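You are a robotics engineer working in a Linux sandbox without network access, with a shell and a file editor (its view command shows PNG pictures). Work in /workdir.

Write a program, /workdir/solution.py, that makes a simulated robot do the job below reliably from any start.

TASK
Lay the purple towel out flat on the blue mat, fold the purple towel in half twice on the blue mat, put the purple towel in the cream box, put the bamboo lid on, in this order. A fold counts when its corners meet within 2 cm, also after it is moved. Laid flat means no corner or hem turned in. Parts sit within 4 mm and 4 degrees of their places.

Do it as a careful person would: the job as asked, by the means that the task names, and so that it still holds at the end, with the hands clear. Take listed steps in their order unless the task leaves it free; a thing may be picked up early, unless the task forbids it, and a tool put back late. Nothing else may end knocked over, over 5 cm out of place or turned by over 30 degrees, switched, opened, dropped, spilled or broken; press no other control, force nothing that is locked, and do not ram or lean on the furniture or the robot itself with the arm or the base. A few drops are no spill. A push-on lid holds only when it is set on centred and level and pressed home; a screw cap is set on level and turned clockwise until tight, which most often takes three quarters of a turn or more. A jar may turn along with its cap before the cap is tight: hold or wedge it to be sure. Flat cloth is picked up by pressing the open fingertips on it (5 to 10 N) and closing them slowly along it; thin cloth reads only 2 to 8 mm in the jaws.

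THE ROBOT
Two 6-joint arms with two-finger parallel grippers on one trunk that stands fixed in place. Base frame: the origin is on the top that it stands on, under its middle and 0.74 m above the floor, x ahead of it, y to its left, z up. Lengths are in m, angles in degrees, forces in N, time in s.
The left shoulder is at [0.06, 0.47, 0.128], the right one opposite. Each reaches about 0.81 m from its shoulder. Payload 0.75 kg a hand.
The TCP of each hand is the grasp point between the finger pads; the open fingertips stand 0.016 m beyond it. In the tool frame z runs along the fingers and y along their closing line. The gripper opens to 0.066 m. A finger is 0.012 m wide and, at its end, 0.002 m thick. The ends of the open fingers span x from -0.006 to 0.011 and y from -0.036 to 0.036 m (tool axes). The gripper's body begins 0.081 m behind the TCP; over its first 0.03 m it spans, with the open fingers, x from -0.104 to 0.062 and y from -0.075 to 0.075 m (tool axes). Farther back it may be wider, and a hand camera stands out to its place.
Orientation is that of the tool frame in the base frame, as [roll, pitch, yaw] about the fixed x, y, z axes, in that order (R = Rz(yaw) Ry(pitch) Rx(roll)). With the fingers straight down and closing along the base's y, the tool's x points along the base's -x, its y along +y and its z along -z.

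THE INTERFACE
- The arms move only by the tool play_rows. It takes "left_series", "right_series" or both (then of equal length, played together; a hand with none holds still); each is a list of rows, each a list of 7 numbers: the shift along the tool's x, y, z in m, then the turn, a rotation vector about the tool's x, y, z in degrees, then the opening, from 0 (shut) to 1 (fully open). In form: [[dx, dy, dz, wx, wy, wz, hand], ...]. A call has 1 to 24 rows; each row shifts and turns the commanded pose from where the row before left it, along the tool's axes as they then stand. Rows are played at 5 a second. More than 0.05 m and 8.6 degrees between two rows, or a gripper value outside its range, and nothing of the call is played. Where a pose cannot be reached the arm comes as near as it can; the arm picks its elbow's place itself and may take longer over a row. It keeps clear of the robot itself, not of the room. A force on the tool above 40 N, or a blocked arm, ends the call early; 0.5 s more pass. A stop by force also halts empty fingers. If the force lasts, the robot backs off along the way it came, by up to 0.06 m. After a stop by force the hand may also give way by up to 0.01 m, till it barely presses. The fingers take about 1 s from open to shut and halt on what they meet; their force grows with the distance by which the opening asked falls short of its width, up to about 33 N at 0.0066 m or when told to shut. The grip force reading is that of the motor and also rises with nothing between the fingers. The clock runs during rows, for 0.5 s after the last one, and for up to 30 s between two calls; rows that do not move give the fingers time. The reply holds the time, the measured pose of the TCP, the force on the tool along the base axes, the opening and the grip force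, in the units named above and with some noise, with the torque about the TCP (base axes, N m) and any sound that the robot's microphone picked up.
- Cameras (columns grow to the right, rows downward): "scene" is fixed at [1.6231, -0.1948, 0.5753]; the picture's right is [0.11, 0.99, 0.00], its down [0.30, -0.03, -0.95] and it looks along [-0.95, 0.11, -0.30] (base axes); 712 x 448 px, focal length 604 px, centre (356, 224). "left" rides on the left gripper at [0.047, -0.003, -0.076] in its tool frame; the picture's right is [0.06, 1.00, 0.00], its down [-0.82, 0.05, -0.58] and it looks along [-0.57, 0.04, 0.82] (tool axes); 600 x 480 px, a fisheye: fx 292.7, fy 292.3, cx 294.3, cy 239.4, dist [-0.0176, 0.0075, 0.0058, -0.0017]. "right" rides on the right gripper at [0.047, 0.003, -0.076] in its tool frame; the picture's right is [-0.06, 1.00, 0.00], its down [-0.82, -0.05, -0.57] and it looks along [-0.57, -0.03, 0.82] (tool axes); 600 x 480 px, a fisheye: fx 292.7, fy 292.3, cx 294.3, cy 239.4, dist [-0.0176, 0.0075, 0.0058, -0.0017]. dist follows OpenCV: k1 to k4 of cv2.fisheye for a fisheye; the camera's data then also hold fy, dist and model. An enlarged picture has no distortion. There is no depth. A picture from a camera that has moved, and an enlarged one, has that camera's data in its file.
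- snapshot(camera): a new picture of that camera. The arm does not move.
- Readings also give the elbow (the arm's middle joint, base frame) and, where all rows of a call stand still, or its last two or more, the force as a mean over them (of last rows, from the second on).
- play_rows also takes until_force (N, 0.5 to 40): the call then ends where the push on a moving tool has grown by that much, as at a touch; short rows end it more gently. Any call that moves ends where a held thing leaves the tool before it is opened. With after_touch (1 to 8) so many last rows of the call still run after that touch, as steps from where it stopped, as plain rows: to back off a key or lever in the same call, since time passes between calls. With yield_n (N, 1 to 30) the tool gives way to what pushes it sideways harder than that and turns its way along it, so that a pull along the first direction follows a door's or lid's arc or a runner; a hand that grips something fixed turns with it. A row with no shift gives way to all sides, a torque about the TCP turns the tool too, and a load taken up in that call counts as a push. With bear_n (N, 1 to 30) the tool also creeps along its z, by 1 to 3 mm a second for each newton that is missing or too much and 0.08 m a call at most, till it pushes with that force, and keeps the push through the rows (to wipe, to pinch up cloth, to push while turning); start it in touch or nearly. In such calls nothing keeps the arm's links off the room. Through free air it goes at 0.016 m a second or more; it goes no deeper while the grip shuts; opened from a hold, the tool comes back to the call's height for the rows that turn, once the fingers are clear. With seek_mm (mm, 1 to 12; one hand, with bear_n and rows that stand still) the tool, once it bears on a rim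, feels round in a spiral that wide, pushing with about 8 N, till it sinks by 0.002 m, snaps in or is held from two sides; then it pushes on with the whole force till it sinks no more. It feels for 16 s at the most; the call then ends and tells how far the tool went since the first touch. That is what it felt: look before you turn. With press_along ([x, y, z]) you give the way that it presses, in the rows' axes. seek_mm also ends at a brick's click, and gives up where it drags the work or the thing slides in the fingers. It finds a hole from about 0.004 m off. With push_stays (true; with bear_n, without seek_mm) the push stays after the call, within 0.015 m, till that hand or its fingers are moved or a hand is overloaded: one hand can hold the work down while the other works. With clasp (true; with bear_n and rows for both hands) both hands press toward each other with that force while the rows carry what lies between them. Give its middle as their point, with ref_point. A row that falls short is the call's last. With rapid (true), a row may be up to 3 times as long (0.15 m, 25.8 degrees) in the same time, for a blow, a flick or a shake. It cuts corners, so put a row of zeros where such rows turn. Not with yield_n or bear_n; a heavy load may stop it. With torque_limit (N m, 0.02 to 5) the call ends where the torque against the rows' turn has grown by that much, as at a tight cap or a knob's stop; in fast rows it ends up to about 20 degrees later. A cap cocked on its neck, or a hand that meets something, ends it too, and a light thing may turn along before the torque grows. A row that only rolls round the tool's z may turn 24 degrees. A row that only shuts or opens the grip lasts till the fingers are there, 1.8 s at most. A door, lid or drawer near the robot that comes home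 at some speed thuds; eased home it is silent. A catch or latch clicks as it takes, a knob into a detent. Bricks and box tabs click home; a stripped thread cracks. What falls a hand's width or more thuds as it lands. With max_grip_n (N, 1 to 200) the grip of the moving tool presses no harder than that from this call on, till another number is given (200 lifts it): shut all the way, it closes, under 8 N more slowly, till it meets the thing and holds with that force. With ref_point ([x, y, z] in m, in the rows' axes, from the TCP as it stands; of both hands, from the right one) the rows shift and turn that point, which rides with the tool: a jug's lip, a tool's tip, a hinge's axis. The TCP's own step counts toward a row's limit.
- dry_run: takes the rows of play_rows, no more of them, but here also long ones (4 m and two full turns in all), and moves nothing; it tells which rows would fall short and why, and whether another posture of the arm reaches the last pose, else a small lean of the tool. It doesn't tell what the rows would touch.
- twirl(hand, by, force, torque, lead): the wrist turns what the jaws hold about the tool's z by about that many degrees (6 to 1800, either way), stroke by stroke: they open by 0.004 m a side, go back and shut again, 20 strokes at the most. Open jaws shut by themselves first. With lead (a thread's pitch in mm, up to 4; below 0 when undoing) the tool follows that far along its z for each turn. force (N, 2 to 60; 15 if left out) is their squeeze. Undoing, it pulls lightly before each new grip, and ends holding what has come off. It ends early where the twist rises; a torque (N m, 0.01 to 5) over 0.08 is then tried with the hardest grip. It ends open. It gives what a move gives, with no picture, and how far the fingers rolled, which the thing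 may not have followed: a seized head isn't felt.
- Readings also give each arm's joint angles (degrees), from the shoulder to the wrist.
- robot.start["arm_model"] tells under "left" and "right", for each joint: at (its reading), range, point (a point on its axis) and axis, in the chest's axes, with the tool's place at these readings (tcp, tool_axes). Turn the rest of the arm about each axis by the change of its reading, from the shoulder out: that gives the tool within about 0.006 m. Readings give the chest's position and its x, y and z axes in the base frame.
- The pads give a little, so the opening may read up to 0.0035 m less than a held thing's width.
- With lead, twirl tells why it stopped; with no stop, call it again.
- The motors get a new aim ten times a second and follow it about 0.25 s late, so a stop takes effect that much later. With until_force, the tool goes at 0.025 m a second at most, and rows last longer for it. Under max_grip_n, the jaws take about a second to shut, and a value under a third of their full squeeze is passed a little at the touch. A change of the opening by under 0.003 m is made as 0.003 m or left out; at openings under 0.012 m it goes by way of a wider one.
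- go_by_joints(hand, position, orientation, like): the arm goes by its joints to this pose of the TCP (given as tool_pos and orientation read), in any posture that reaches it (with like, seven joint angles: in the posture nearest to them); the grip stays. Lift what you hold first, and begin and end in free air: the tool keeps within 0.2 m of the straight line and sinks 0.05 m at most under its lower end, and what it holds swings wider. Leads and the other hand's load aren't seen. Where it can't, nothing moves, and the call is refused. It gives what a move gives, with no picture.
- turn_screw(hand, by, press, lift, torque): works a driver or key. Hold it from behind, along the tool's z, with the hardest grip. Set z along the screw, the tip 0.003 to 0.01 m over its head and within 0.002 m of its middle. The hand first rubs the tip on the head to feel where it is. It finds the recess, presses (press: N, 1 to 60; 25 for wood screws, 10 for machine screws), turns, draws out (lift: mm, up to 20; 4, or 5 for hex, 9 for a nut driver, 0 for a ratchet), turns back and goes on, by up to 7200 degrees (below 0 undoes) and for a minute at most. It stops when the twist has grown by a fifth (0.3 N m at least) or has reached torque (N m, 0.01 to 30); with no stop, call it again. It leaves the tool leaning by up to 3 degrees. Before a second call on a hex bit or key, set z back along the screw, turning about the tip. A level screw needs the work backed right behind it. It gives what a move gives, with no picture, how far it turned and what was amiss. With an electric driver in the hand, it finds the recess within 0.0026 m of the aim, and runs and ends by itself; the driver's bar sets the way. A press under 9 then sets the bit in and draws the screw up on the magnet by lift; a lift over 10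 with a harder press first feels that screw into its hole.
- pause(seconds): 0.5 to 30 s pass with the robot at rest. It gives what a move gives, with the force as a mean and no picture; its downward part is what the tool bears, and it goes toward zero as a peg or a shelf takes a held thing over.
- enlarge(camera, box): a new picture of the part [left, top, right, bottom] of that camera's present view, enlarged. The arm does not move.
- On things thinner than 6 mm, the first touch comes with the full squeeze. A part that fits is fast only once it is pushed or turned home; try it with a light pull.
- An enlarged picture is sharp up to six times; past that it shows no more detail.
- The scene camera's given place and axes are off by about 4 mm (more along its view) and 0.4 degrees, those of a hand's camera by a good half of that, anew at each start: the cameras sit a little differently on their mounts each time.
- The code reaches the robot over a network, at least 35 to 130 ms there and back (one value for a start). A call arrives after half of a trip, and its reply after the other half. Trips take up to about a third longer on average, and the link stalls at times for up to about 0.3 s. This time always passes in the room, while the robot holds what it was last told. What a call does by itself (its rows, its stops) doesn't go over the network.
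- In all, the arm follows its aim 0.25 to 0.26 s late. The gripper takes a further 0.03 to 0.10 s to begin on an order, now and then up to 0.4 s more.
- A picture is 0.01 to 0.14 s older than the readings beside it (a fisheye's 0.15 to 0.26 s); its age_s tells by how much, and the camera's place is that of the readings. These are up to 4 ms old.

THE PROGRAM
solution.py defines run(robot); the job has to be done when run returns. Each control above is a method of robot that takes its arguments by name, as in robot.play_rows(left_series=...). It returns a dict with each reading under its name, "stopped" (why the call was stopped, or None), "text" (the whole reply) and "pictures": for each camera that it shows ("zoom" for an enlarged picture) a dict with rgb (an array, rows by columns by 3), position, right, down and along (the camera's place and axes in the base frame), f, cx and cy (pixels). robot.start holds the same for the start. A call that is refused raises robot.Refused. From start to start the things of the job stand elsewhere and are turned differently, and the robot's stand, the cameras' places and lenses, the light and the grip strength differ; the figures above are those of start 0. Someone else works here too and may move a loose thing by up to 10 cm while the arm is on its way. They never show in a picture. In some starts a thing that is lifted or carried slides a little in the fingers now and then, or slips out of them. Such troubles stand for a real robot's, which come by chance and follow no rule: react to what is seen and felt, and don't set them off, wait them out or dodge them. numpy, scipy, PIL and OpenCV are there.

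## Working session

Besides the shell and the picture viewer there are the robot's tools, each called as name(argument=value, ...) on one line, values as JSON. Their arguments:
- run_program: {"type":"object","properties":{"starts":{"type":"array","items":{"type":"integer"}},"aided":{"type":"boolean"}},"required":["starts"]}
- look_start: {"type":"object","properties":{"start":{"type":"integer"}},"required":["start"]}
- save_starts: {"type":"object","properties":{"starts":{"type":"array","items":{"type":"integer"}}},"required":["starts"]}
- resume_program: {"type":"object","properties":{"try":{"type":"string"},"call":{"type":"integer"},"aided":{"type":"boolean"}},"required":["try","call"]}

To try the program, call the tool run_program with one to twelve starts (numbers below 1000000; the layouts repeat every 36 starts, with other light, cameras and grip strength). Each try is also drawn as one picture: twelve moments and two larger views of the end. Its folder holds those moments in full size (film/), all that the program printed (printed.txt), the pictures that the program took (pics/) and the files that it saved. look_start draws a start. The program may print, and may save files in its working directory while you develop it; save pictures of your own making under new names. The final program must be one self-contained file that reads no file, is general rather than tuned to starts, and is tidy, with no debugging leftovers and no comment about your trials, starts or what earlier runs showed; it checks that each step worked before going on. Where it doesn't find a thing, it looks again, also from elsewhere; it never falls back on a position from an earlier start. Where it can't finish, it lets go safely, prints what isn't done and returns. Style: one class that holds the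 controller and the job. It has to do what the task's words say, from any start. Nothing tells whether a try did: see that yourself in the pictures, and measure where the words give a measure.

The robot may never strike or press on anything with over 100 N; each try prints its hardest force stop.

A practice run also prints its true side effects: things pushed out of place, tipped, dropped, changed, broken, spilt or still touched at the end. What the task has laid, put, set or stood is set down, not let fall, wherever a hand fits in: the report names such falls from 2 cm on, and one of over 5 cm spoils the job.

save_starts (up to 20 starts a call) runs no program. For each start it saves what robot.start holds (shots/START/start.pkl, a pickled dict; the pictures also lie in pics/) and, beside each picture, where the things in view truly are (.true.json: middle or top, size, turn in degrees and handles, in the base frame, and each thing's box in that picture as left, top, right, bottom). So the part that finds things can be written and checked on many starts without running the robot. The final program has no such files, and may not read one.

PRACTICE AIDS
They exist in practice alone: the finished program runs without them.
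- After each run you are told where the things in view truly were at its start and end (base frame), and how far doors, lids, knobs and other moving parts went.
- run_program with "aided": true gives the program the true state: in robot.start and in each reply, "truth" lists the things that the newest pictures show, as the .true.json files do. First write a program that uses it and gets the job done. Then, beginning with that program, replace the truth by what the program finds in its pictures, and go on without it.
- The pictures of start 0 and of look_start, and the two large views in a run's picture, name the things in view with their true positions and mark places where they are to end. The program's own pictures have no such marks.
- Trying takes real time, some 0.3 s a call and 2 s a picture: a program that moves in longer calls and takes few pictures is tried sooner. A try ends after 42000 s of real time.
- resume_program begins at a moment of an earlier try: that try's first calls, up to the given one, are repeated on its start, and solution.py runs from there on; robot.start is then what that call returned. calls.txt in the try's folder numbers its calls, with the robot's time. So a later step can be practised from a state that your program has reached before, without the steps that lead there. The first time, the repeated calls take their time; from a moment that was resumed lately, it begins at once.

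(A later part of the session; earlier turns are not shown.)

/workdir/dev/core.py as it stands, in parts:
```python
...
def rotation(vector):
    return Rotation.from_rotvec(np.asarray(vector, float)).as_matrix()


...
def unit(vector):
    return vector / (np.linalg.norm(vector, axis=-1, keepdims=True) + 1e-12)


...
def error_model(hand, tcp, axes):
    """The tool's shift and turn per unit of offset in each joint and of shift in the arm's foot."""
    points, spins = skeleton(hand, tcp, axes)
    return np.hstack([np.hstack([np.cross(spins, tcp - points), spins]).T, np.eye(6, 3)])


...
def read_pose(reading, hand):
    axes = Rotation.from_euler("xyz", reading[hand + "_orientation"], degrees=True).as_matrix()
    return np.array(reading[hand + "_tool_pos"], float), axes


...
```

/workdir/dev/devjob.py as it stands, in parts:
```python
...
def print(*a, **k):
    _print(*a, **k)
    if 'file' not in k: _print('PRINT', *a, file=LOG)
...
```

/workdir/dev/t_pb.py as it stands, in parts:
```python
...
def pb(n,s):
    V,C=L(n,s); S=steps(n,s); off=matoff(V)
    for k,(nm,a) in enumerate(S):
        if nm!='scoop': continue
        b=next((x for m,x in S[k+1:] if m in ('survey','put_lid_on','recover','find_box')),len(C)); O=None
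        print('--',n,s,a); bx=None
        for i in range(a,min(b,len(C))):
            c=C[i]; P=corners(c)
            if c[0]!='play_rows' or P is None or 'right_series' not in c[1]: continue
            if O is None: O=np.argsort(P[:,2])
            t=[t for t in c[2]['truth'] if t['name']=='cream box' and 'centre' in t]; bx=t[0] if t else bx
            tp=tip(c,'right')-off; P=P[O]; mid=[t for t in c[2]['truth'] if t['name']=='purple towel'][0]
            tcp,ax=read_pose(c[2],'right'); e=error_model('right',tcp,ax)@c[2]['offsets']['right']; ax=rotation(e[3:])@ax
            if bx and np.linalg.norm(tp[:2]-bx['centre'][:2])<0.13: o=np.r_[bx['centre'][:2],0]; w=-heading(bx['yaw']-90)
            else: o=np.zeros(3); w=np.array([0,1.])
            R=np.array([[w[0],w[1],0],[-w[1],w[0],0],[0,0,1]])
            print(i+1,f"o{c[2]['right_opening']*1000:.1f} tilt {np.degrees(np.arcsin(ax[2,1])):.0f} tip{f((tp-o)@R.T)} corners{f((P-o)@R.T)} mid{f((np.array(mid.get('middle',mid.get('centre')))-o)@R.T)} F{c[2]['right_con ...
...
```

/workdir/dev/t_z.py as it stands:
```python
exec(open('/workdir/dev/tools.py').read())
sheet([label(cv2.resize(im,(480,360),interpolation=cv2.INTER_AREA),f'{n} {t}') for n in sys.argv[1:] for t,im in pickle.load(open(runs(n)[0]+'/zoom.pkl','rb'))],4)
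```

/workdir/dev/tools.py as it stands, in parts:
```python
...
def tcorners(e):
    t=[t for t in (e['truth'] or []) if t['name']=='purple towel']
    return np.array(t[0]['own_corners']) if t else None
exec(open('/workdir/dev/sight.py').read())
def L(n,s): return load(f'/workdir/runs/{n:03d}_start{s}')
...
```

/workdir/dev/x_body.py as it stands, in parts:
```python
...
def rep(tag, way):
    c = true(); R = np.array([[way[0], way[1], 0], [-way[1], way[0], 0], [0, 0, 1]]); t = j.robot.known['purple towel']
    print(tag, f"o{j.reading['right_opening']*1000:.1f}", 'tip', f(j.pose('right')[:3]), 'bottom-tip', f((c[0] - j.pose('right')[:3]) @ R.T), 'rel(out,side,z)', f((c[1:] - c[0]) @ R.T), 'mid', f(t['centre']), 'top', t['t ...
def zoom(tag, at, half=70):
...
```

View /workdir/view/a.png

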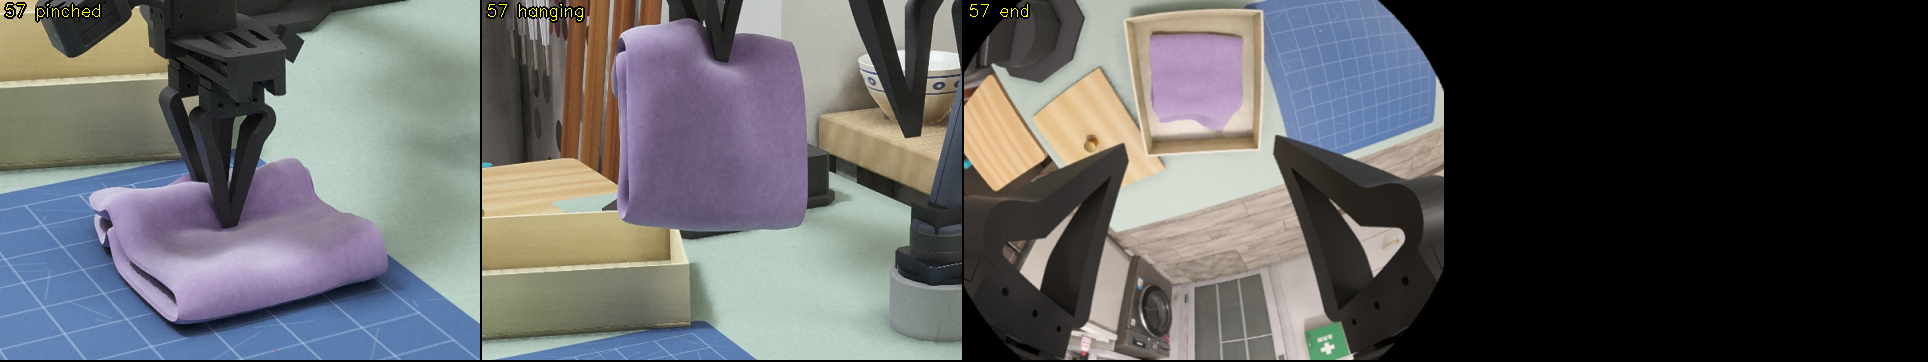

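```bash
cd /workdir/dev; python - <<'E'
exec(open('/workdir/dev/tools.py').read())
f=lambda a: str((np.asarray(a)*1000).round().astype(int).tolist()).replace(', ',' ')
def corners(c):
    t=[t for t in (c[2].get('truth') or []) if t['name']=='purple towel']
    return (np.array(t[0]['own_corners']),t[0]['centre']) if t else (None,None)
for n,s,lo in ((43,33,0),(44,33,0),(45,33,0),(54,15,40)):
    V,C=L(n,s); O=None; print('--',n)
    for i,c in enumerate(C):
        P,mid=corners(c)
        if P is None or i<lo: continue
        if O is None: O=np.argsort(P[:,2])
        if c[0]!='play_rows' or 'right_series' not in c[1] or (n==54 and i>59): continue
        tcp,ax=read_pose(c[2],'right'); e=error_model('right',tcp,ax)@c[2]['offsets']['right']; ax=rotation(e[3:])@ax; tp=tcp+e[:3]+ax[:,2]*.016
        w=unit(ax[:2,1]); R=np.array([[w[0],w[1],0],[-w[1],w[0],0],[0,0,1]]); pin=tp+ax[:,1]*c[2]['right_opening']/2
        print(i+1,c[1].get('bear_n'),f"o{c[2]['right_opening']*1000:.1f} tilt {np.degrees(np.arcsin(ax[2,1])):.0f} pin{f(pin@R.T)} corners-pin{f((P[O]-pin)@R.T)} mid-pin{f((mid-pin)@R.T)}")
E
```

```text
-- 43
3 None o66.1 tilt 16 pin[-1 -276 77] corners-pin[[-52 74 -74] [-60 70 -68] [-61 68 -62] [-54 70 -53]] mid-pin[36 -3 -65]
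6 None o66.1 tilt 18 pin[-1 -279 49] corners-pin[[-55 77 -46] [-63 74 -40] [-64 72 -34] [-57 73 -25]] mid-pin[33 0 -37]
7 None o66.1 tilt 17 pin[-1 -279 36] corners-pin[[-53 77 -33] [-61 73 -27] [-62 71 -22] [-55 73 -12]] mid-pin[35 0 -24]
8 None o65.9 tilt 17 pin[2 -279 25] corners-pin[[-55 77 -22] [-63 73 -17] [-65 69 -11] [-58 72 -1]] mid-pin[34 1 -13]
9 6 o65.9 tilt 17 pin[2 -280 24] corners-pin[[-55 77 -21] [-64 73 -16] [-67 68 -11] [-59 73 0]] mid-pin[33 2 -12]
10 6 o15.7 tilt 28 pin[3 -286 15] corners-pin[[-39 55 -7] [-53 49 -12] [-53 46 -7] [-42 57 39]] mid-pin[39 6 -2]
11 None o14.9 tilt 20 pin[7 -274 44] corners-pin[[-38 56 -9] [-49 55 -12] [-50 52 -6] [-41 60 31]] mid-pin[34 1 -19]
12 None o14.8 tilt 43 pin[53 -284 242] corners-pin[[-22 52 -35] [-30 58 -35] [-33 55 -29] [-31 75 5]] mid-pin[-3 0 -54]
13 None o14.2 tilt 21 pin[-253 150 192] corners-pin[[-23 48 -29] [-31 60 -20] [-32 54 -14] [-21 70 26]] mid-pin[7 3 -57]
14 None o14.2 tilt 21 pin[-318 151 96] corners-pin[[-25 47 -26] [-31 59 -19] [-32 53 -13] [-24 67 25]] mid-pin[24 4 -43]
15 None o14.2 tilt 21 pin[-365 151 25] corners-pin[[-28 41 -17] [-38 47 -16] [-39 44 -9] [-32 46 32]] mid-pin[46 4 -5]
16 4 o65.3 tilt 12 pin[-357 154 22] corners-pin[[-53 53 -6] [-60 67 -3] [-64 62 2] [-55 58 22]] mid-pin[25 1 -2]
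17 None o66.1 tilt 2 pin[-359 151 74] corners-pin[[-66 60 -57] [-70 73 -52] [-75 69 -47] [-66 65 -37]] mid-pin[19 -1 -55]
-- 44
3 None o66.1 tilt 20 pin[-1 -276 78] corners-pin[[-52 73 -75] [-60 70 -69] [-61 68 -63] [-54 70 -54]] mid-pin[36 -3 -66]
6 None o66.1 tilt 21 pin[-2 -279 47] corners-pin[[-54 77 -44] [-63 74 -38] [-64 72 -32] [-57 73 -23]] mid-pin[33 0 -35]
7 None o65.9 tilt 21 pin[-2 -279 36] corners-pin[[-53 77 -33] [-61 73 -27] [-63 72 -22] [-55 73 -12]] mid-pin[35 0 -24]
8 None o65.9 tilt 21 pin[2 -280 30] corners-pin[[-56 77 -27] [-64 73 -21] [-66 68 -16] [-58 73 -6]] mid-pin[33 2 -18]
9 6 o65.5 tilt 21 pin[2 -280 29] corners-pin[[-56 77 -26] [-64 73 -20] [-66 68 -15] [-58 73 -5]] mid-pin[33 2 -17]
10 6 o16.4 tilt 27 pin[4 -285 17] corners-pin[[-45 59 -14] [-52 53 -12] [-53 50 -7] [-45 61 30]] mid-pin[41 5 -4]
11 None o13.7 tilt 20 pin[5 -275 45] corners-pin[[-39 56 -38] [-47 55 -20] [-48 56 -12] [-39 67 26]] mid-pin[37 1 -22]
12 None o13.1 tilt 43 pin[53 -285 242] corners-pin[[-21 51 -56] [-30 55 -39] [-33 56 -31] [-25 78 9]] mid-pin[-1 -4 -58]
13 None o12.1 tilt 21 pin[-254 150 191] corners-pin[[-23 54 -47] [-30 53 -29] [-30 53 -21] [-18 76 18]] mid-pin[9 -1 -61]
14 None o12.1 tilt 21 pin[-319 152 96] corners-pin[[-26 52 -45] [-30 53 -28] [-30 53 -20] [-18 74 19]] mid-pin[27 -2 -46]
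15 None o12.1 tilt 20 pin[-370 150 25] corners-pin[[-41 42 -17] [-34 49 -12] [-37 48 -6] [-31 64 8]] mid-pin[52 -4 -6]
16 4 o65.3 tilt 12 pin[-361 155 29] corners-pin[[-72 55 -21] [-64 57 -15] [-70 58 -10] [-61 70 -4]] mid-pin[29 -2 -11]
17 None o66.1 tilt 3 pin[-362 151 81] corners-pin[[-73 56 -73] [-66 58 -67] [-72 60 -62] [-63 66 -57]] mid-pin[27 -5 -64]
-- 45
3 None o66.1 tilt 20 pin[-2 -276 78] corners-pin[[-52 74 -75] [-60 70 -69] [-61 68 -63] [-54 70 -54]] mid-pin[36 -3 -66]
6 None o66.1 tilt 22 pin[1 -279 48] corners-pin[[-55 77 -45] [-63 73 -39] [-64 71 -33] [-57 73 -24]] mid-pin[33 0 -36]
7 None o65.9 tilt 21 pin[0 -278 36] corners-pin[[-53 76 -33] [-62 72 -27] [-64 70 -22] [-56 72 -12]] mid-pin[35 0 -24]
8 None o65.7 tilt 21 pin[-1 -280 29] corners-pin[[-55 77 -26] [-64 73 -20] [-66 68 -15] [-58 72 -5]] mid-pin[32 0 -17]
9 6 o65.3 tilt 21 pin[-2 -280 29] corners-pin[[-54 77 -26] [-62 73 -20] [-66 67 -15] [-57 73 -5]] mid-pin[33 0 -17]
10 6 o15.1 tilt 27 pin[6 -286 17] corners-pin[[-41 59 -14] [-50 52 -13] [-51 50 -8] [-48 54 26]] mid-pin[41 7 -4]
11 None o14.2 tilt 20 pin[5 -274 43] corners-pin[[-36 57 -34] [-47 56 -18] [-47 55 -11] [-41 64 28]] mid-pin[36 1 -21]
12 None o13.7 tilt 43 pin[52 -283 241] corners-pin[[-17 51 -51] [-32 55 -39] [-34 55 -32] [-30 76 11]] mid-pin[-2 -3 -58]
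13 None o12.8 tilt 21 pin[-252 152 193] corners-pin[[-24 50 -42] [-30 53 -30] [-33 50 -21] [-22 72 17]] mid-pin[8 -3 -61]
14 None o12.8 tilt 21 pin[-320 151 96] corners-pin[[-26 49 -40] [-30 54 -29] [-32 50 -20] [-24 70 16]] mid-pin[24 -2 -47]
15 None o12.6 tilt 21 pin[-367 150 27] corners-pin[[-34 46 -19] [-34 52 -15] [-38 46 -11] [-37 57 16]] mid-pin[47 -2 -7]
16 None o65.5 tilt 12 pin[-358 155 22] corners-pin[[-11 73 -14] [-20 74 -11] [-31 71 -10] [-28 77 4]] mid-pin[38 -5 -1]
17 None o65.7 tilt 2 pin[-359 157 72] corners-pin[[-27 70 -64] [-36 70 -62] [-48 67 -60] [-47 71 -51]] mid-pin[30 -12 -51]
-- 54
42 None o65.9 tilt 20 pin[8 -271 48] corners-pin[[-44 64 -44] [-50 66 -38] [-55 58 -32] [-36 53 -22]] mid-pin[45 -11 -37]
43 None o65.9 tilt 19 pin[7 -267 36] corners-pin[[-42 60 -32] [-48 62 -26] [-53 54 -20] [-34 49 -10]] mid-pin[47 -14 -25]
44 None o65.9 tilt 19 pin[6 -267 23] corners-pin[[-42 60 -19] [-48 62 -13] [-53 55 -7] [-34 49 3]] mid-pin[47 -14 -12]
45 6 o65.9 tilt 19 pin[7 -267 23] corners-pin[[-42 60 -19] [-48 62 -13] [-53 55 -7] [-34 49 3]] mid-pin[47 -14 -12]
46 6 o11.4 tilt 28 pin[7 -275 15] corners-pin[[-36 39 -11] [-40 43 2] [-39 37 8] [-9 40 36]] mid-pin[52 -8 -2]
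47 None o11.2 tilt 20 pin[13 -264 49] corners-pin[[-32 45 -7] [-34 51 5] [-34 45 11] [4 43 39]] mid-pin[48 -13 -24]
48 None o10.9 tilt 40 pin[76 -274 235] corners-pin[[-26 48 -19] [-28 56 -12] [-31 50 -6] [0 51 30]] mid-pin[7 -6 -65]
49 None o10.7 tilt 21 pin[-279 149 188] corners-pin[[-39 46 -1] [-36 55 3] [-38 48 9] [3 42 37]] mid-pin[-8 -9 -63]
52 None o10.7 tilt 21 pin[-344 150 102] corners-pin[[-41 45 2] [-38 53 7] [-40 46 12] [0 41 40]] mid-pin[9 -9 -48]
55 None o10.9 tilt 20 pin[-397 145 31] corners-pin[[-43 42 7] [-42 52 14] [-41 45 19] [10 31 46]] mid-pin[32 -8 -8]
56 None o65.9 tilt 10 pin[-389 153 25] corners-pin[[-83 49 -17] [-70 57 -8] [-74 50 -3] [-46 29 39]] mid-pin[20 -8 -6]
57 None o65.9 tilt 2 pin[-396 148 86] corners-pin[[-81 52 -78] [-68 59 -73] [-74 52 -68] [-56 47 -46]] mid-pin[23 -9 -68]
58 None o65.9 tilt 1 pin[-111 -344 318] corners-pin[[-90 -132 -310] [-98 -119 -305] [-90 -125 -300] [-85 -107 -278]] mid-pin[-29 -28 -300]
```

```bash
cd /workdir; wc -l dev/core.py dev/sight.py dev/job.py dev/devjob.py; cat dev/mk.sh; cat dev/core.py
```

```text
  397 dev/core.py
  239 dev/sight.py
  721 dev/job.py
  101 dev/devjob.py
 1458 total
#!/bin/bash
# mk.sh clean | dev [extra]
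cd /workdir
if [ "$1" = clean ]; then cat dev/core.py dev/sight.py dev/job.py > solution.py; else cat dev/core.py dev/sight.py dev/job.py dev/devjob.py $2 > solution.py; fi
python -m py_compile solution.py && python -m pyflakes solution.py 2>/dev/null | head
from itertools import combinations
from types import SimpleNamespace

import cv2
import numpy as np
from scipy.ndimage import gaussian_filter, gaussian_filter1d, maximum_filter1d, median_filter
from scipy.optimize import least_squares
from scipy.spatial import cKDTree
from scipy.spatial.transform import Rotation

HANDS = ("left", "right")
SHOULDER = {"left": np.array([0.06, 0.47, 0.128]), "right": np.array([0.06, -0.47, 0.128])}
UPPER_ARM, FOREARM, WRIST_TO_TCP, TCP_TO_TIP = 0.3059, 0.3, 0.2, 0.016
FULL_OPENING = 0.066
FINGER_CORNER = (0.0075, 0.034)
MOST_LEAN, LONGEST_SPAN = 20, 0.588
LONGEST_ROW = np.array([0.049, 8.5])
FINGERS_DOWN = np.diag([-1.0, 1.0, -1.0])
OFFSET_SPREAD = np.array([0.015, 0.012, 0.012, 0.05, 0.03, 0.05, 0.01, 0.01, 0.003])
PLAY_SPREAD = np.repeat([0.0012, 0.004], 3)
MARKS = 100

MAT_HALF = np.array([0.185, 0.23])
GRID_HALF, GRID_STEP = np.array([0.16, 0.2]), 0.04
TABLE_TINT = np.array([-0.075, -0.035])

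TOWEL_WIDTH, TOWEL_LENGTH, LAYER = 0.297, 0.396, 0.0055
FLAT = (0.389, 0.287)
FOLDED_ONCE, FOLDED_TWICE = (0.393, 0.143), (0.189, 0.142)
EVEN_FOLDS, MOST_GAP, EDGE_STEP = (0.1415, 0.1835), 0.0185, 0.012
EDGE_INSET, EDGE_BITE, EDGE_GRIP, HELD_HEM = 0.018, 0.012, 0.7, 0.031
FOLD_INSET, STACK_INSET = 0.05, 0.06
STACK_ROOM, STACK_HELD, STACK_LEAST = 0.065, 0.012, 0.008
SCOOP_TILTS, CARRY_TILT = (19, 20.5, 22, 24, 26.5, *[28] * 8), 21
LAYING = [(0.08, 0.25), (0.08, 0.18), (0.062, 0.148), (0.012, 0.1), (-0.03, 0.068), (-0.042, 0.054), (-0.033, 0.025)]

CASE_HALF, OPENING_HALF = np.array([0.124, 0.099]), np.array([0.12, 0.095])
BOX_GAP, LEEWAY = 0.032, 0.018
RIM_HEIGHT, PLATE, PLUG, KNOB_GRIP = 0.055, 0.005, 0.007, 0.008

PARKING = {"left": ((0.3, 0.42), 0.25, 0), "right": ((0.28, -0.36), 0.24, 20)}
CLEAR_HEIGHT, LID_CARRY = 0.11, 0.105

CELL = 0.002
PLAN = np.stack(np.meshgrid(np.arange(0.0, 0.66, CELL), np.arange(-0.8, 0.8, CELL), indexing="ij"), -1)
WORKTOP = (np.abs(PLAN - [0.34, 0]) < [0.26, 0.64]).all(-1)


class Setback(Exception):
    """A step did not work out."""


# ---------------------------------------------------------------- geometry
# A hand's pose is [x, y, z, yaw, lean_x, lean_y]: the point between its fingertips, the heading
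# of its camera (the jaws close across it), and how far the fingers are swung toward +x and +y.

def rotation(vector):
    return Rotation.from_rotvec(np.asarray(vector, float)).as_matrix()


def turn(degrees):
    return rotation([0, 0, np.radians(degrees)])


def heading(degrees):
    return np.array([np.cos(np.radians(degrees)), np.sin(np.radians(degrees))])


def bearing(vector):
    return float(np.degrees(np.arctan2(vector[1], vector[0])))


def wrap(degrees, period=360.0):
    return (degrees + period / 2) % period - period / 2


def unit(vector):
    return vector / (np.linalg.norm(vector, axis=-1, keepdims=True) + 1e-12)


def across(vector):
    return np.array([-vector[1], vector[0]])


def axes_of(pose):
    return rotation(np.radians([pose[5], -pose[4], 0])) @ turn(pose[3]) @ FINGERS_DOWN


def pose_of(hand, tip, axes):
    lean = unit(axes[:2, 2]) * np.degrees(np.arccos(np.clip(-axes[2, 2], -1, 1)))
    upright = rotation(np.radians([lean[1], -lean[0], 0])).T @ axes
    arm = bearing(tip - SHOULDER[hand])
    return np.array([*tip, arm + wrap(bearing(-upright[:, 0]) - arm), *lean])


def skeleton(hand, tcp, axes):
    """The arm's six joints with its tool at this pose: a point of each one's axis, and the axes."""
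    shoulder, wrist = SHOULDER[hand], tcp - WRIST_TO_TCP * axes[:, 2]
    span = np.clip(np.linalg.norm(wrist - shoulder), 0.05, UPPER_ARM + FOREARM - 1e-4)
    hinge = unit(np.cross([0, 0, 1], wrist - shoulder))
    lift = np.arccos((UPPER_ARM**2 + span**2 - FOREARM**2) / (2 * UPPER_ARM * span))
    elbow = shoulder + UPPER_ARM * rotation(-lift * hinge) @ unit(wrist - shoulder)
    forearm = unit(wrist - elbow)
    return (np.array([shoulder, shoulder, elbow, wrist, wrist, wrist]),
            np.array([[0, 0, 1], hinge, hinge, forearm, unit(np.cross(forearm, axes[:, 2])), axes[:, 2]]))


def error_model(hand, tcp, axes):
    """The tool's shift and turn per unit of offset in each joint and of shift in the arm's foot."""
    points, spins = skeleton(hand, tcp, axes)
    return np.hstack([np.hstack([np.cross(spins, tcp - points), spins]).T, np.eye(6, 3)])


def within_reach(hand, pose):
    """Whether the arm gets to the pose with some room to spare in every joint."""
    axes = axes_of(pose)
    points, spins = skeleton(hand, pose[:3] - TCP_TO_TIP * axes[:, 2], axes)
    forearm = spins[3] @ axes
    span, rise = np.linalg.norm(points[3] - points[0]), (points[2, 2] - points[0, 2]) / UPPER_ARM
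    bend, roll = np.degrees(np.arccos(np.clip(forearm[2], -1, 1))), bearing(forearm[:2] * [-1, 1])
    return bool(0.17 < span < LONGEST_SPAN and rise > 0.225 and 12 < bend < 119 and abs(roll) < 166)


def posture(hand, spot, height, yaw, level=False, standoff=0.0):
    """The most upright pose that reaches the point, or points at it from a standoff.

    Level: with both fingertips equally high, if it can."""
    out = unit(np.asarray(spot) - SHOULDER[hand][:2])
    yaw = bearing(out) + wrap(yaw - bearing(out))
    along = heading(yaw) * np.sign(heading(yaw) @ out + 1e-9)
    for way, most in [(along, MOST_LEAN + 1)] * level + [(out, 95)]:
        for lean in np.arange(0, most, 2.0):
            pose = np.array([*spot, height, yaw, *(way * lean)])
            pose[:3] -= standoff * axes_of(pose)[:, 2]
            if within_reach(hand, pose):
                return pose
    raise Setback(f"a place is out of the {hand} hand's reach")


def level_yaw(hand, spot, yaw):
    """The yaw nearest to this one at which both fingertips get down on the spot without much lean."""
    out = np.asarray(spot) - SHOULDER[hand][:2]
    for trial in np.linspace(yaw, yaw + wrap(bearing(out) - yaw, 180), 16):
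        if abs(posture(hand, spot, 0.01, trial, True)[4:] @ across(heading(trial))) < 1:
            break
    return trial


def swung(hand, pose, lean):
    """The pose with as much of this further lean as the arm allows."""
    poses = [pose + [0, 0, 0, 0, *(share * np.asarray(lean))] for share in np.linspace(1, 0, 11)]
    return next((pose for pose in poses if within_reach(hand, pose)), pose)


def pinning(pin, inward, opening, tilt):
    """A hand's pose and grip with its inner fingertip at the pin, and the outer one lower by the tilt."""
    middle = pin - opening / 2 * np.array([*heading(tilt)[0] * inward, heading(tilt)[1]])
    return np.array([*middle, wrap(bearing(inward) - 90), *tilt * inward, opening / FULL_OPENING])


def read_pose(reading, hand):
    axes = Rotation.from_euler("xyz", reading[hand + "_orientation"], degrees=True).as_matrix()
    return np.array(reading[hand + "_tool_pos"], float), axes


def eased(hand, tcp, axes):
    """The tool swung outward about its fingertips as far as it takes to keep the elbow bent."""
    tip = tcp + TCP_TO_TIP * axes[:, 2]
    hinge = unit(np.cross(tip - SHOULDER[hand], [0, 0, 1]))
    for lean in np.arange(0, 20, 0.5):
        leaned = rotation(np.radians(lean) * hinge) @ axes
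        if np.linalg.norm(tip - (TCP_TO_TIP + WRIST_TO_TCP) * leaned[:, 2] - SHOULDER[hand]) < LONGEST_SPAN + 0.001:
            break
    return tip - TCP_TO_TIP * leaned[:, 2], leaned


def with_sag(hand, tcp, axes):
    """The aim that lets the soft arm come to rest at this pose."""
    out = tcp[:2] - SHOULDER[hand][:2]
    return tcp + [0, 0, 0.055 * out @ out], rotation([*across(out) * -0.058, 0]) @ axes


# ---------------------------------------------------------------- pictures

def make_view(picture, cast=(0.0, 0.0)):
    """A picture with its camera, its log brightness and its red and blue tints against green."""
    u, _, vt = np.linalg.svd(np.array([picture["right"], picture["down"], picture["along"]]).T)
    logs = np.log(cv2.GaussianBlur(picture["rgb"].astype(np.float32), (0, 0), 1.0) + 4)
    return SimpleNamespace(
        rgb=picture["rgb"], at=np.array(picture["position"], float), axes=u @ vt,
        focal=np.array([picture["f"], picture.get("fy", picture["f"])]),
        centre=np.array([picture["cx"], picture["cy"]]),
        fisheye=np.array(picture["dist"]) if picture.get("model") == "fisheye" else None,
        light=logs[..., 1], red=logs[..., 0] - logs[..., 1] - np.float32(cast[0]),
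        blue=logs[..., 2] - logs[..., 1] - np.float32(cast[1]))


def lens_gain(view, angle):
    return np.polyval([*view.fisheye[::-1], 1.0], np.minimum(angle**2, 2.5))


def project(view, points):
    local = (np.asarray(points, float) - view.at) @ view.axes
    if view.fisheye is None:
        return local[..., :2] / np.maximum(local[..., 2:], 1e-6) * view.focal + view.centre
    angle = np.arctan2(np.linalg.norm(local[..., :2], axis=-1, keepdims=True), local[..., 2:])
    return unit(local[..., :2]) * angle * lens_gain(view, angle) * view.focal + view.centre


def rays(view, pixels):
    flat = (np.asarray(pixels, float) - view.centre) / view.focal
    if view.fisheye is None:
        return unit(np.concatenate([flat, np.ones_like(flat[..., :1])], -1)) @ view.axes.T
    angle = radius = np.linalg.norm(flat, axis=-1, keepdims=True)
    for _ in range(4):
        angle = radius / lens_gain(view, angle)
    return np.concatenate([unit(flat) * np.sin(angle), np.cos(angle)], -1) @ view.axes.T


def on_level(view, pixels, height=0.0):
    """Where the pixels' rays meet a level plane (x, y)."""
    ray = rays(view, pixels)
    return view.at[:2] + ray[..., :2] * (height - view.at[2]) / np.minimum(ray[..., 2:], -1e-3)


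def sample(image, pixels):
    """The image's values at an array of pixels; 0 outside it."""
    pixels = np.asarray(pixels, np.float32)
    flat = pixels.reshape(-1, 2)
    rows = np.zeros((len(flat) // 1024 + 1, 1024, 2), np.float32)
    rows.reshape(-1, 2)[:len(flat)] = flat
    values = cv2.remap(image.astype(np.float32), rows, None, cv2.INTER_LINEAR)
    return values.reshape(-1, *image.shape[2:])[:len(flat)].reshape(*pixels.shape[:-1], *image.shape[2:])


def morph(mask, operation, size):
    disc = cv2.getStructuringElement(cv2.MORPH_ELLIPSE, (size, size))
    return cv2.morphologyEx(mask.astype(np.uint8), operation, disc) > 0


def lit(view, share):
    return view.light > np.percentile(view.light[::4, ::4], 95) + np.log(share)


def mat_mask(view):
    mask = (view.blue - view.red > 0.15) & (view.red < 0.1 * view.blue) & (view.blue > 0.06) & lit(view, 0.3)
    return morph(morph(mask, cv2.MORPH_CLOSE, 3), cv2.MORPH_OPEN, 5)


def table_mask(view):
    mask = np.hypot(view.red - TABLE_TINT[0], view.blue - TABLE_TINT[1]) < 0.05
    mask |= (view.rgb.min(-1) > 230) & ~towel_mask(view)
    return morph(mask & lit(view, 0.45), cv2.MORPH_OPEN, 3)


def towel_mask(view, dimmest=0.42):
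    mask = (view.red > 0.03) & (view.red > 0.17 * view.blue) & (view.blue > 0.07) & (view.red + view.blue > 0.15)
    bright = view.light + view.blue > np.percentile(view.light[::4, ::4], 95) + np.log(dimmest)
    glaring = (view.rgb[..., ::2].min(-1) > 244) & (np.minimum(view.red, view.blue) > 0.025)
    return morph(mask & bright | glaring, cv2.MORPH_OPEN, 3)


def colour_cast(view):
    """How far this camera's rendering of the table top lies from the table's own tint."""
    x, y = np.meshgrid(np.arange(0.08, 0.52, 0.005), np.arange(-0.58, 0.58, 0.005))
    pixels = project(view, np.stack([x, y, 0 * x], -1))
    pixels = pixels[sample(lit(view, 0.55), pixels) > 0.99]
    clipped = sample(view.rgb.max(-1), pixels) > 250
    casts = (sample(np.dstack([view.red, view.blue]), pixels) - TABLE_TINT) * ~clipped[:, None]
    bins = np.arange(-0.2, 0.201, 0.005)
    counts = gaussian_filter(np.histogram2d(*casts.T, bins=(bins, bins), weights=1 - 0.9 * clipped)[0], 3)
    choices = np.stack(np.meshgrid(bins[:-1], bins[:-1], indexing="ij"), -1) + 0.0025
    counts = (counts + 1e-6) * np.exp(-(choices**2).sum(-1) / 0.02)
    return choices[np.unravel_index(counts.argmax(), counts.shape)]


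def crests(response, normal, where):
    """Sub-pixel maxima of a response along its normals: rows of x, y, normal x, normal y."""
    y, x = np.nonzero(where)
    at, normal = np.stack([x, y], -1), normal[y, x]
    before, here, after = sample(response, at - normal), response[y, x], sample(response, at + normal)
    shift = 0.5 * (before - after) / np.minimum(before - 2 * here + after, -1e-9)
    return np.hstack([at + normal * shift[:, None], normal])[(here >= before) & (here > after)]


def edges(image, where, least):
    slope = np.dstack([cv2.Sobel(image, -1, 1, 0), cv2.Sobel(image, -1, 0, 1)]) / 8
    size = np.linalg.norm(slope, axis=-1)
    return crests(size, unit(slope), where & (size > least))


def mat_marks(view):
    """Points on the mat's outline and on its printed lines."""
    mat = mat_mask(view)
    grey = view.rgb[..., 0].astype(np.float32) + view.rgb[..., 1]
    border = morph(mat, cv2.MORPH_DILATE, 9) & morph(table_mask(view), cv2.MORPH_DILATE, 9)
    outline = edges(cv2.GaussianBlur(grey, (0, 0), 1.2), border, 8)
    smooth = cv2.GaussianBlur(np.log(grey + 8), (0, 0), 1.5)
    xx, xy, yy = (cv2.Sobel(smooth, -1, *order) / 4 for order in ((2, 0), (1, 1), (0, 2)))
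    ridge, angle = np.hypot((xx - yy) / 2, xy) - (xx + yy) / 2, 0.5 * np.arctan2(-2 * xy, yy - xx)
    inside = morph(mat, cv2.MORPH_ERODE, 9) & (ridge > 0.006)
    return outline, crests(ridge, np.dstack([np.cos(angle), np.sin(angle)]), inside)


def thin(rows, most):
    return rows[::len(rows) // most + 1]


def move_view(view, pivot, error):
    """The view with its camera shifted by error[:3] and turned about the pivot by error[3:]."""
    spin = rotation(error[3:6])
    return SimpleNamespace(**{**vars(view), "at": pivot + error[:3] + spin @ (view.at - pivot), "axes": spin @ view.axes})


def fit_to_mat(view, pivot, guess, variance, mat):
    """The camera's error (shift, turn about the pivot) that puts the mat's lines in their places.

    Gives it with its covariance, or None. The guess and its covariance weigh in."""
    outline, lines = mat_marks(view)
    marks = np.vstack([thin(outline, 400), thin(lines, 1200)])
    printed = np.arange(len(marks)) >= len(thin(outline, 400))
    to_mat = turn(mat[2]).T
    seen = move_view(view, pivot, guess)
    spot = (on_level(seen, marks[:, :2]) - mat[:2]) @ to_mat[:2, :2].T
    along = marks[:, :2] + marks[:, [3, 2]] * [-1, 1]
    run = unit((on_level(seen, along) - mat[:2]) @ to_mat[:2, :2].T - spot)
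    keep = (np.abs(spot) < MAT_HALF + 0.09).all(1) & (np.abs(run).max(1) > 0.95) & (rays(seen, marks[:, :2])[:, 2] < -0.3)
    if keep.sum() < 120:
        return None
    ray, printed = rays(view, marks[keep, :2]), printed[keep]
    sheet = unit(np.cross(ray, rays(view, along[keep])))
    fixed = np.abs(run[keep]).argmin(1)
    index = np.arange(len(ray))
    scale, whiten = np.sqrt(np.diag(variance)), np.linalg.inv(np.linalg.cholesky(variance))

    def slant(spin):
        misses = (sheet @ (to_mat @ rotation(spin)).T)[index, 1 - fixed]
        return np.concatenate([misses / 0.05, (spin - guess[3:]) / scale[3:]])

    def misses(error):
        """How far each mark lies from its nearest line, in metres and in pixels."""
        spin = rotation(error[3:])
        eye = to_mat @ (pivot + error[:3] + spin @ (view.at - pivot) - [*mat[:2], 0])
        way = ray @ (to_mat @ spin).T
        down = np.minimum(way[:, 2], -1e-3)
        place = eye[fixed] - way[index, fixed] * eye[2] / down
        line = np.clip(np.round(place / GRID_STEP) * GRID_STEP, -GRID_HALF[fixed], GRID_HALF[fixed])
        line = np.where(printed, line, np.sign(place) * MAT_HALF[fixed])
        return line - place, (line - place) * down / np.hypot(line - eye[fixed], eye[2]) * view.focal[0]

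    def cost(error, width):
        miss = misses(error)[1] / width
        return np.concatenate([np.sign(miss) * np.sqrt(np.log1p(miss**2) * min(MARKS / len(miss), 0.25)), whiten @ (error - guess)])

    def on_outline(error):
        gaps = [misses(error)[0][~printed & (fixed == axis)] for axis in (0, 1)]
        return error + [*to_mat[:2, :2].T @ [np.median(gap) if len(gap) > 10 else 0 for gap in gaps], 0, 0, 0, 0]

    results = []
    upright = np.concatenate([guess[:3], least_squares(slant, guess[3:], loss="soft_l1", x_scale=0.01).x])
    for error in (guess, on_outline(upright), upright, on_outline(guess)):
        for width in (6.0, 2.0, 0.8):
            fit = least_squares(cost, error, args=(width,), x_scale=scale, max_nfev=12, ftol=1e-3)
            error = fit.x
        good = np.abs(misses(error)[1]) < 1.2
        sides = [good[~printed & (fixed == axis)] for axis in (0, 1)]
        edge_share = min(side.mean() if len(side) > 20 else 1 for side in sides)
        plausible = np.linalg.norm(whiten @ (error - guess)) < 7
        if plausible and edge_share > 0.3 and min((good & (fixed == axis)).sum() for axis in (0, 1)) > 30:
            results.append((good.mean(), (error, np.linalg.inv(fit.jac.T @ fit.jac))))
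            if good.mean() > 0.7 and edge_share > 0.6:
                break
    share, best = max(results, key=lambda result: result[0], default=(0, None))
    return best if share > 0.5 else None


def mount_shift(view, tcp, axes):
    """The camera's true place against its given one (tool axes), from the open fingers' outer corners."""
    corners = np.array([[FINGER_CORNER[0], side * FINGER_CORNER[1], TCP_TO_TIP] for side in (-1, 1)])
    expected = project(view, tcp + corners @ axes.T)
    dark = ~lit(view, 0.48) & (np.hypot(view.red, view.blue) < 0.16)
    count, labels = cv2.connectedComponents(morph(dark, cv2.MORPH_OPEN, 3).astype(np.uint8))
    found = []
    for side, pixel in zip((-1, 1), expected):
        x, y = (pixel + [side * 55, 55]).astype(int)
        rows, columns = np.nonzero(labels == max(np.bincount(labels[y - 15:y + 15, x - 15:x + 15].ravel(), minlength=2)[1:].argmax() + 1, 1))
        points = np.stack([columns, rows], -1)
        points = points[np.linalg.norm(points - pixel, axis=1) < 50]
        if len(points) < 200:
            return None
        found.append(points[np.argsort(points @ [side * 0.6, 0.8])[:4]].mean(0))
    sight = rays(view, np.array(found)) @ axes
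    eye = (view.at - tcp) @ axes
    normal = np.eye(3) - sight[:, :, None] * sight[:, None, :]
    shift = np.linalg.solve(normal.sum(0), np.einsum("nij,nj->i", normal, corners - eye))
    miss = np.abs(np.einsum("nij,nj->ni", normal, corners - eye - shift)).max()
    return shift if miss < 0.0012 and np.linalg.norm(shift) < 0.012 else None
```

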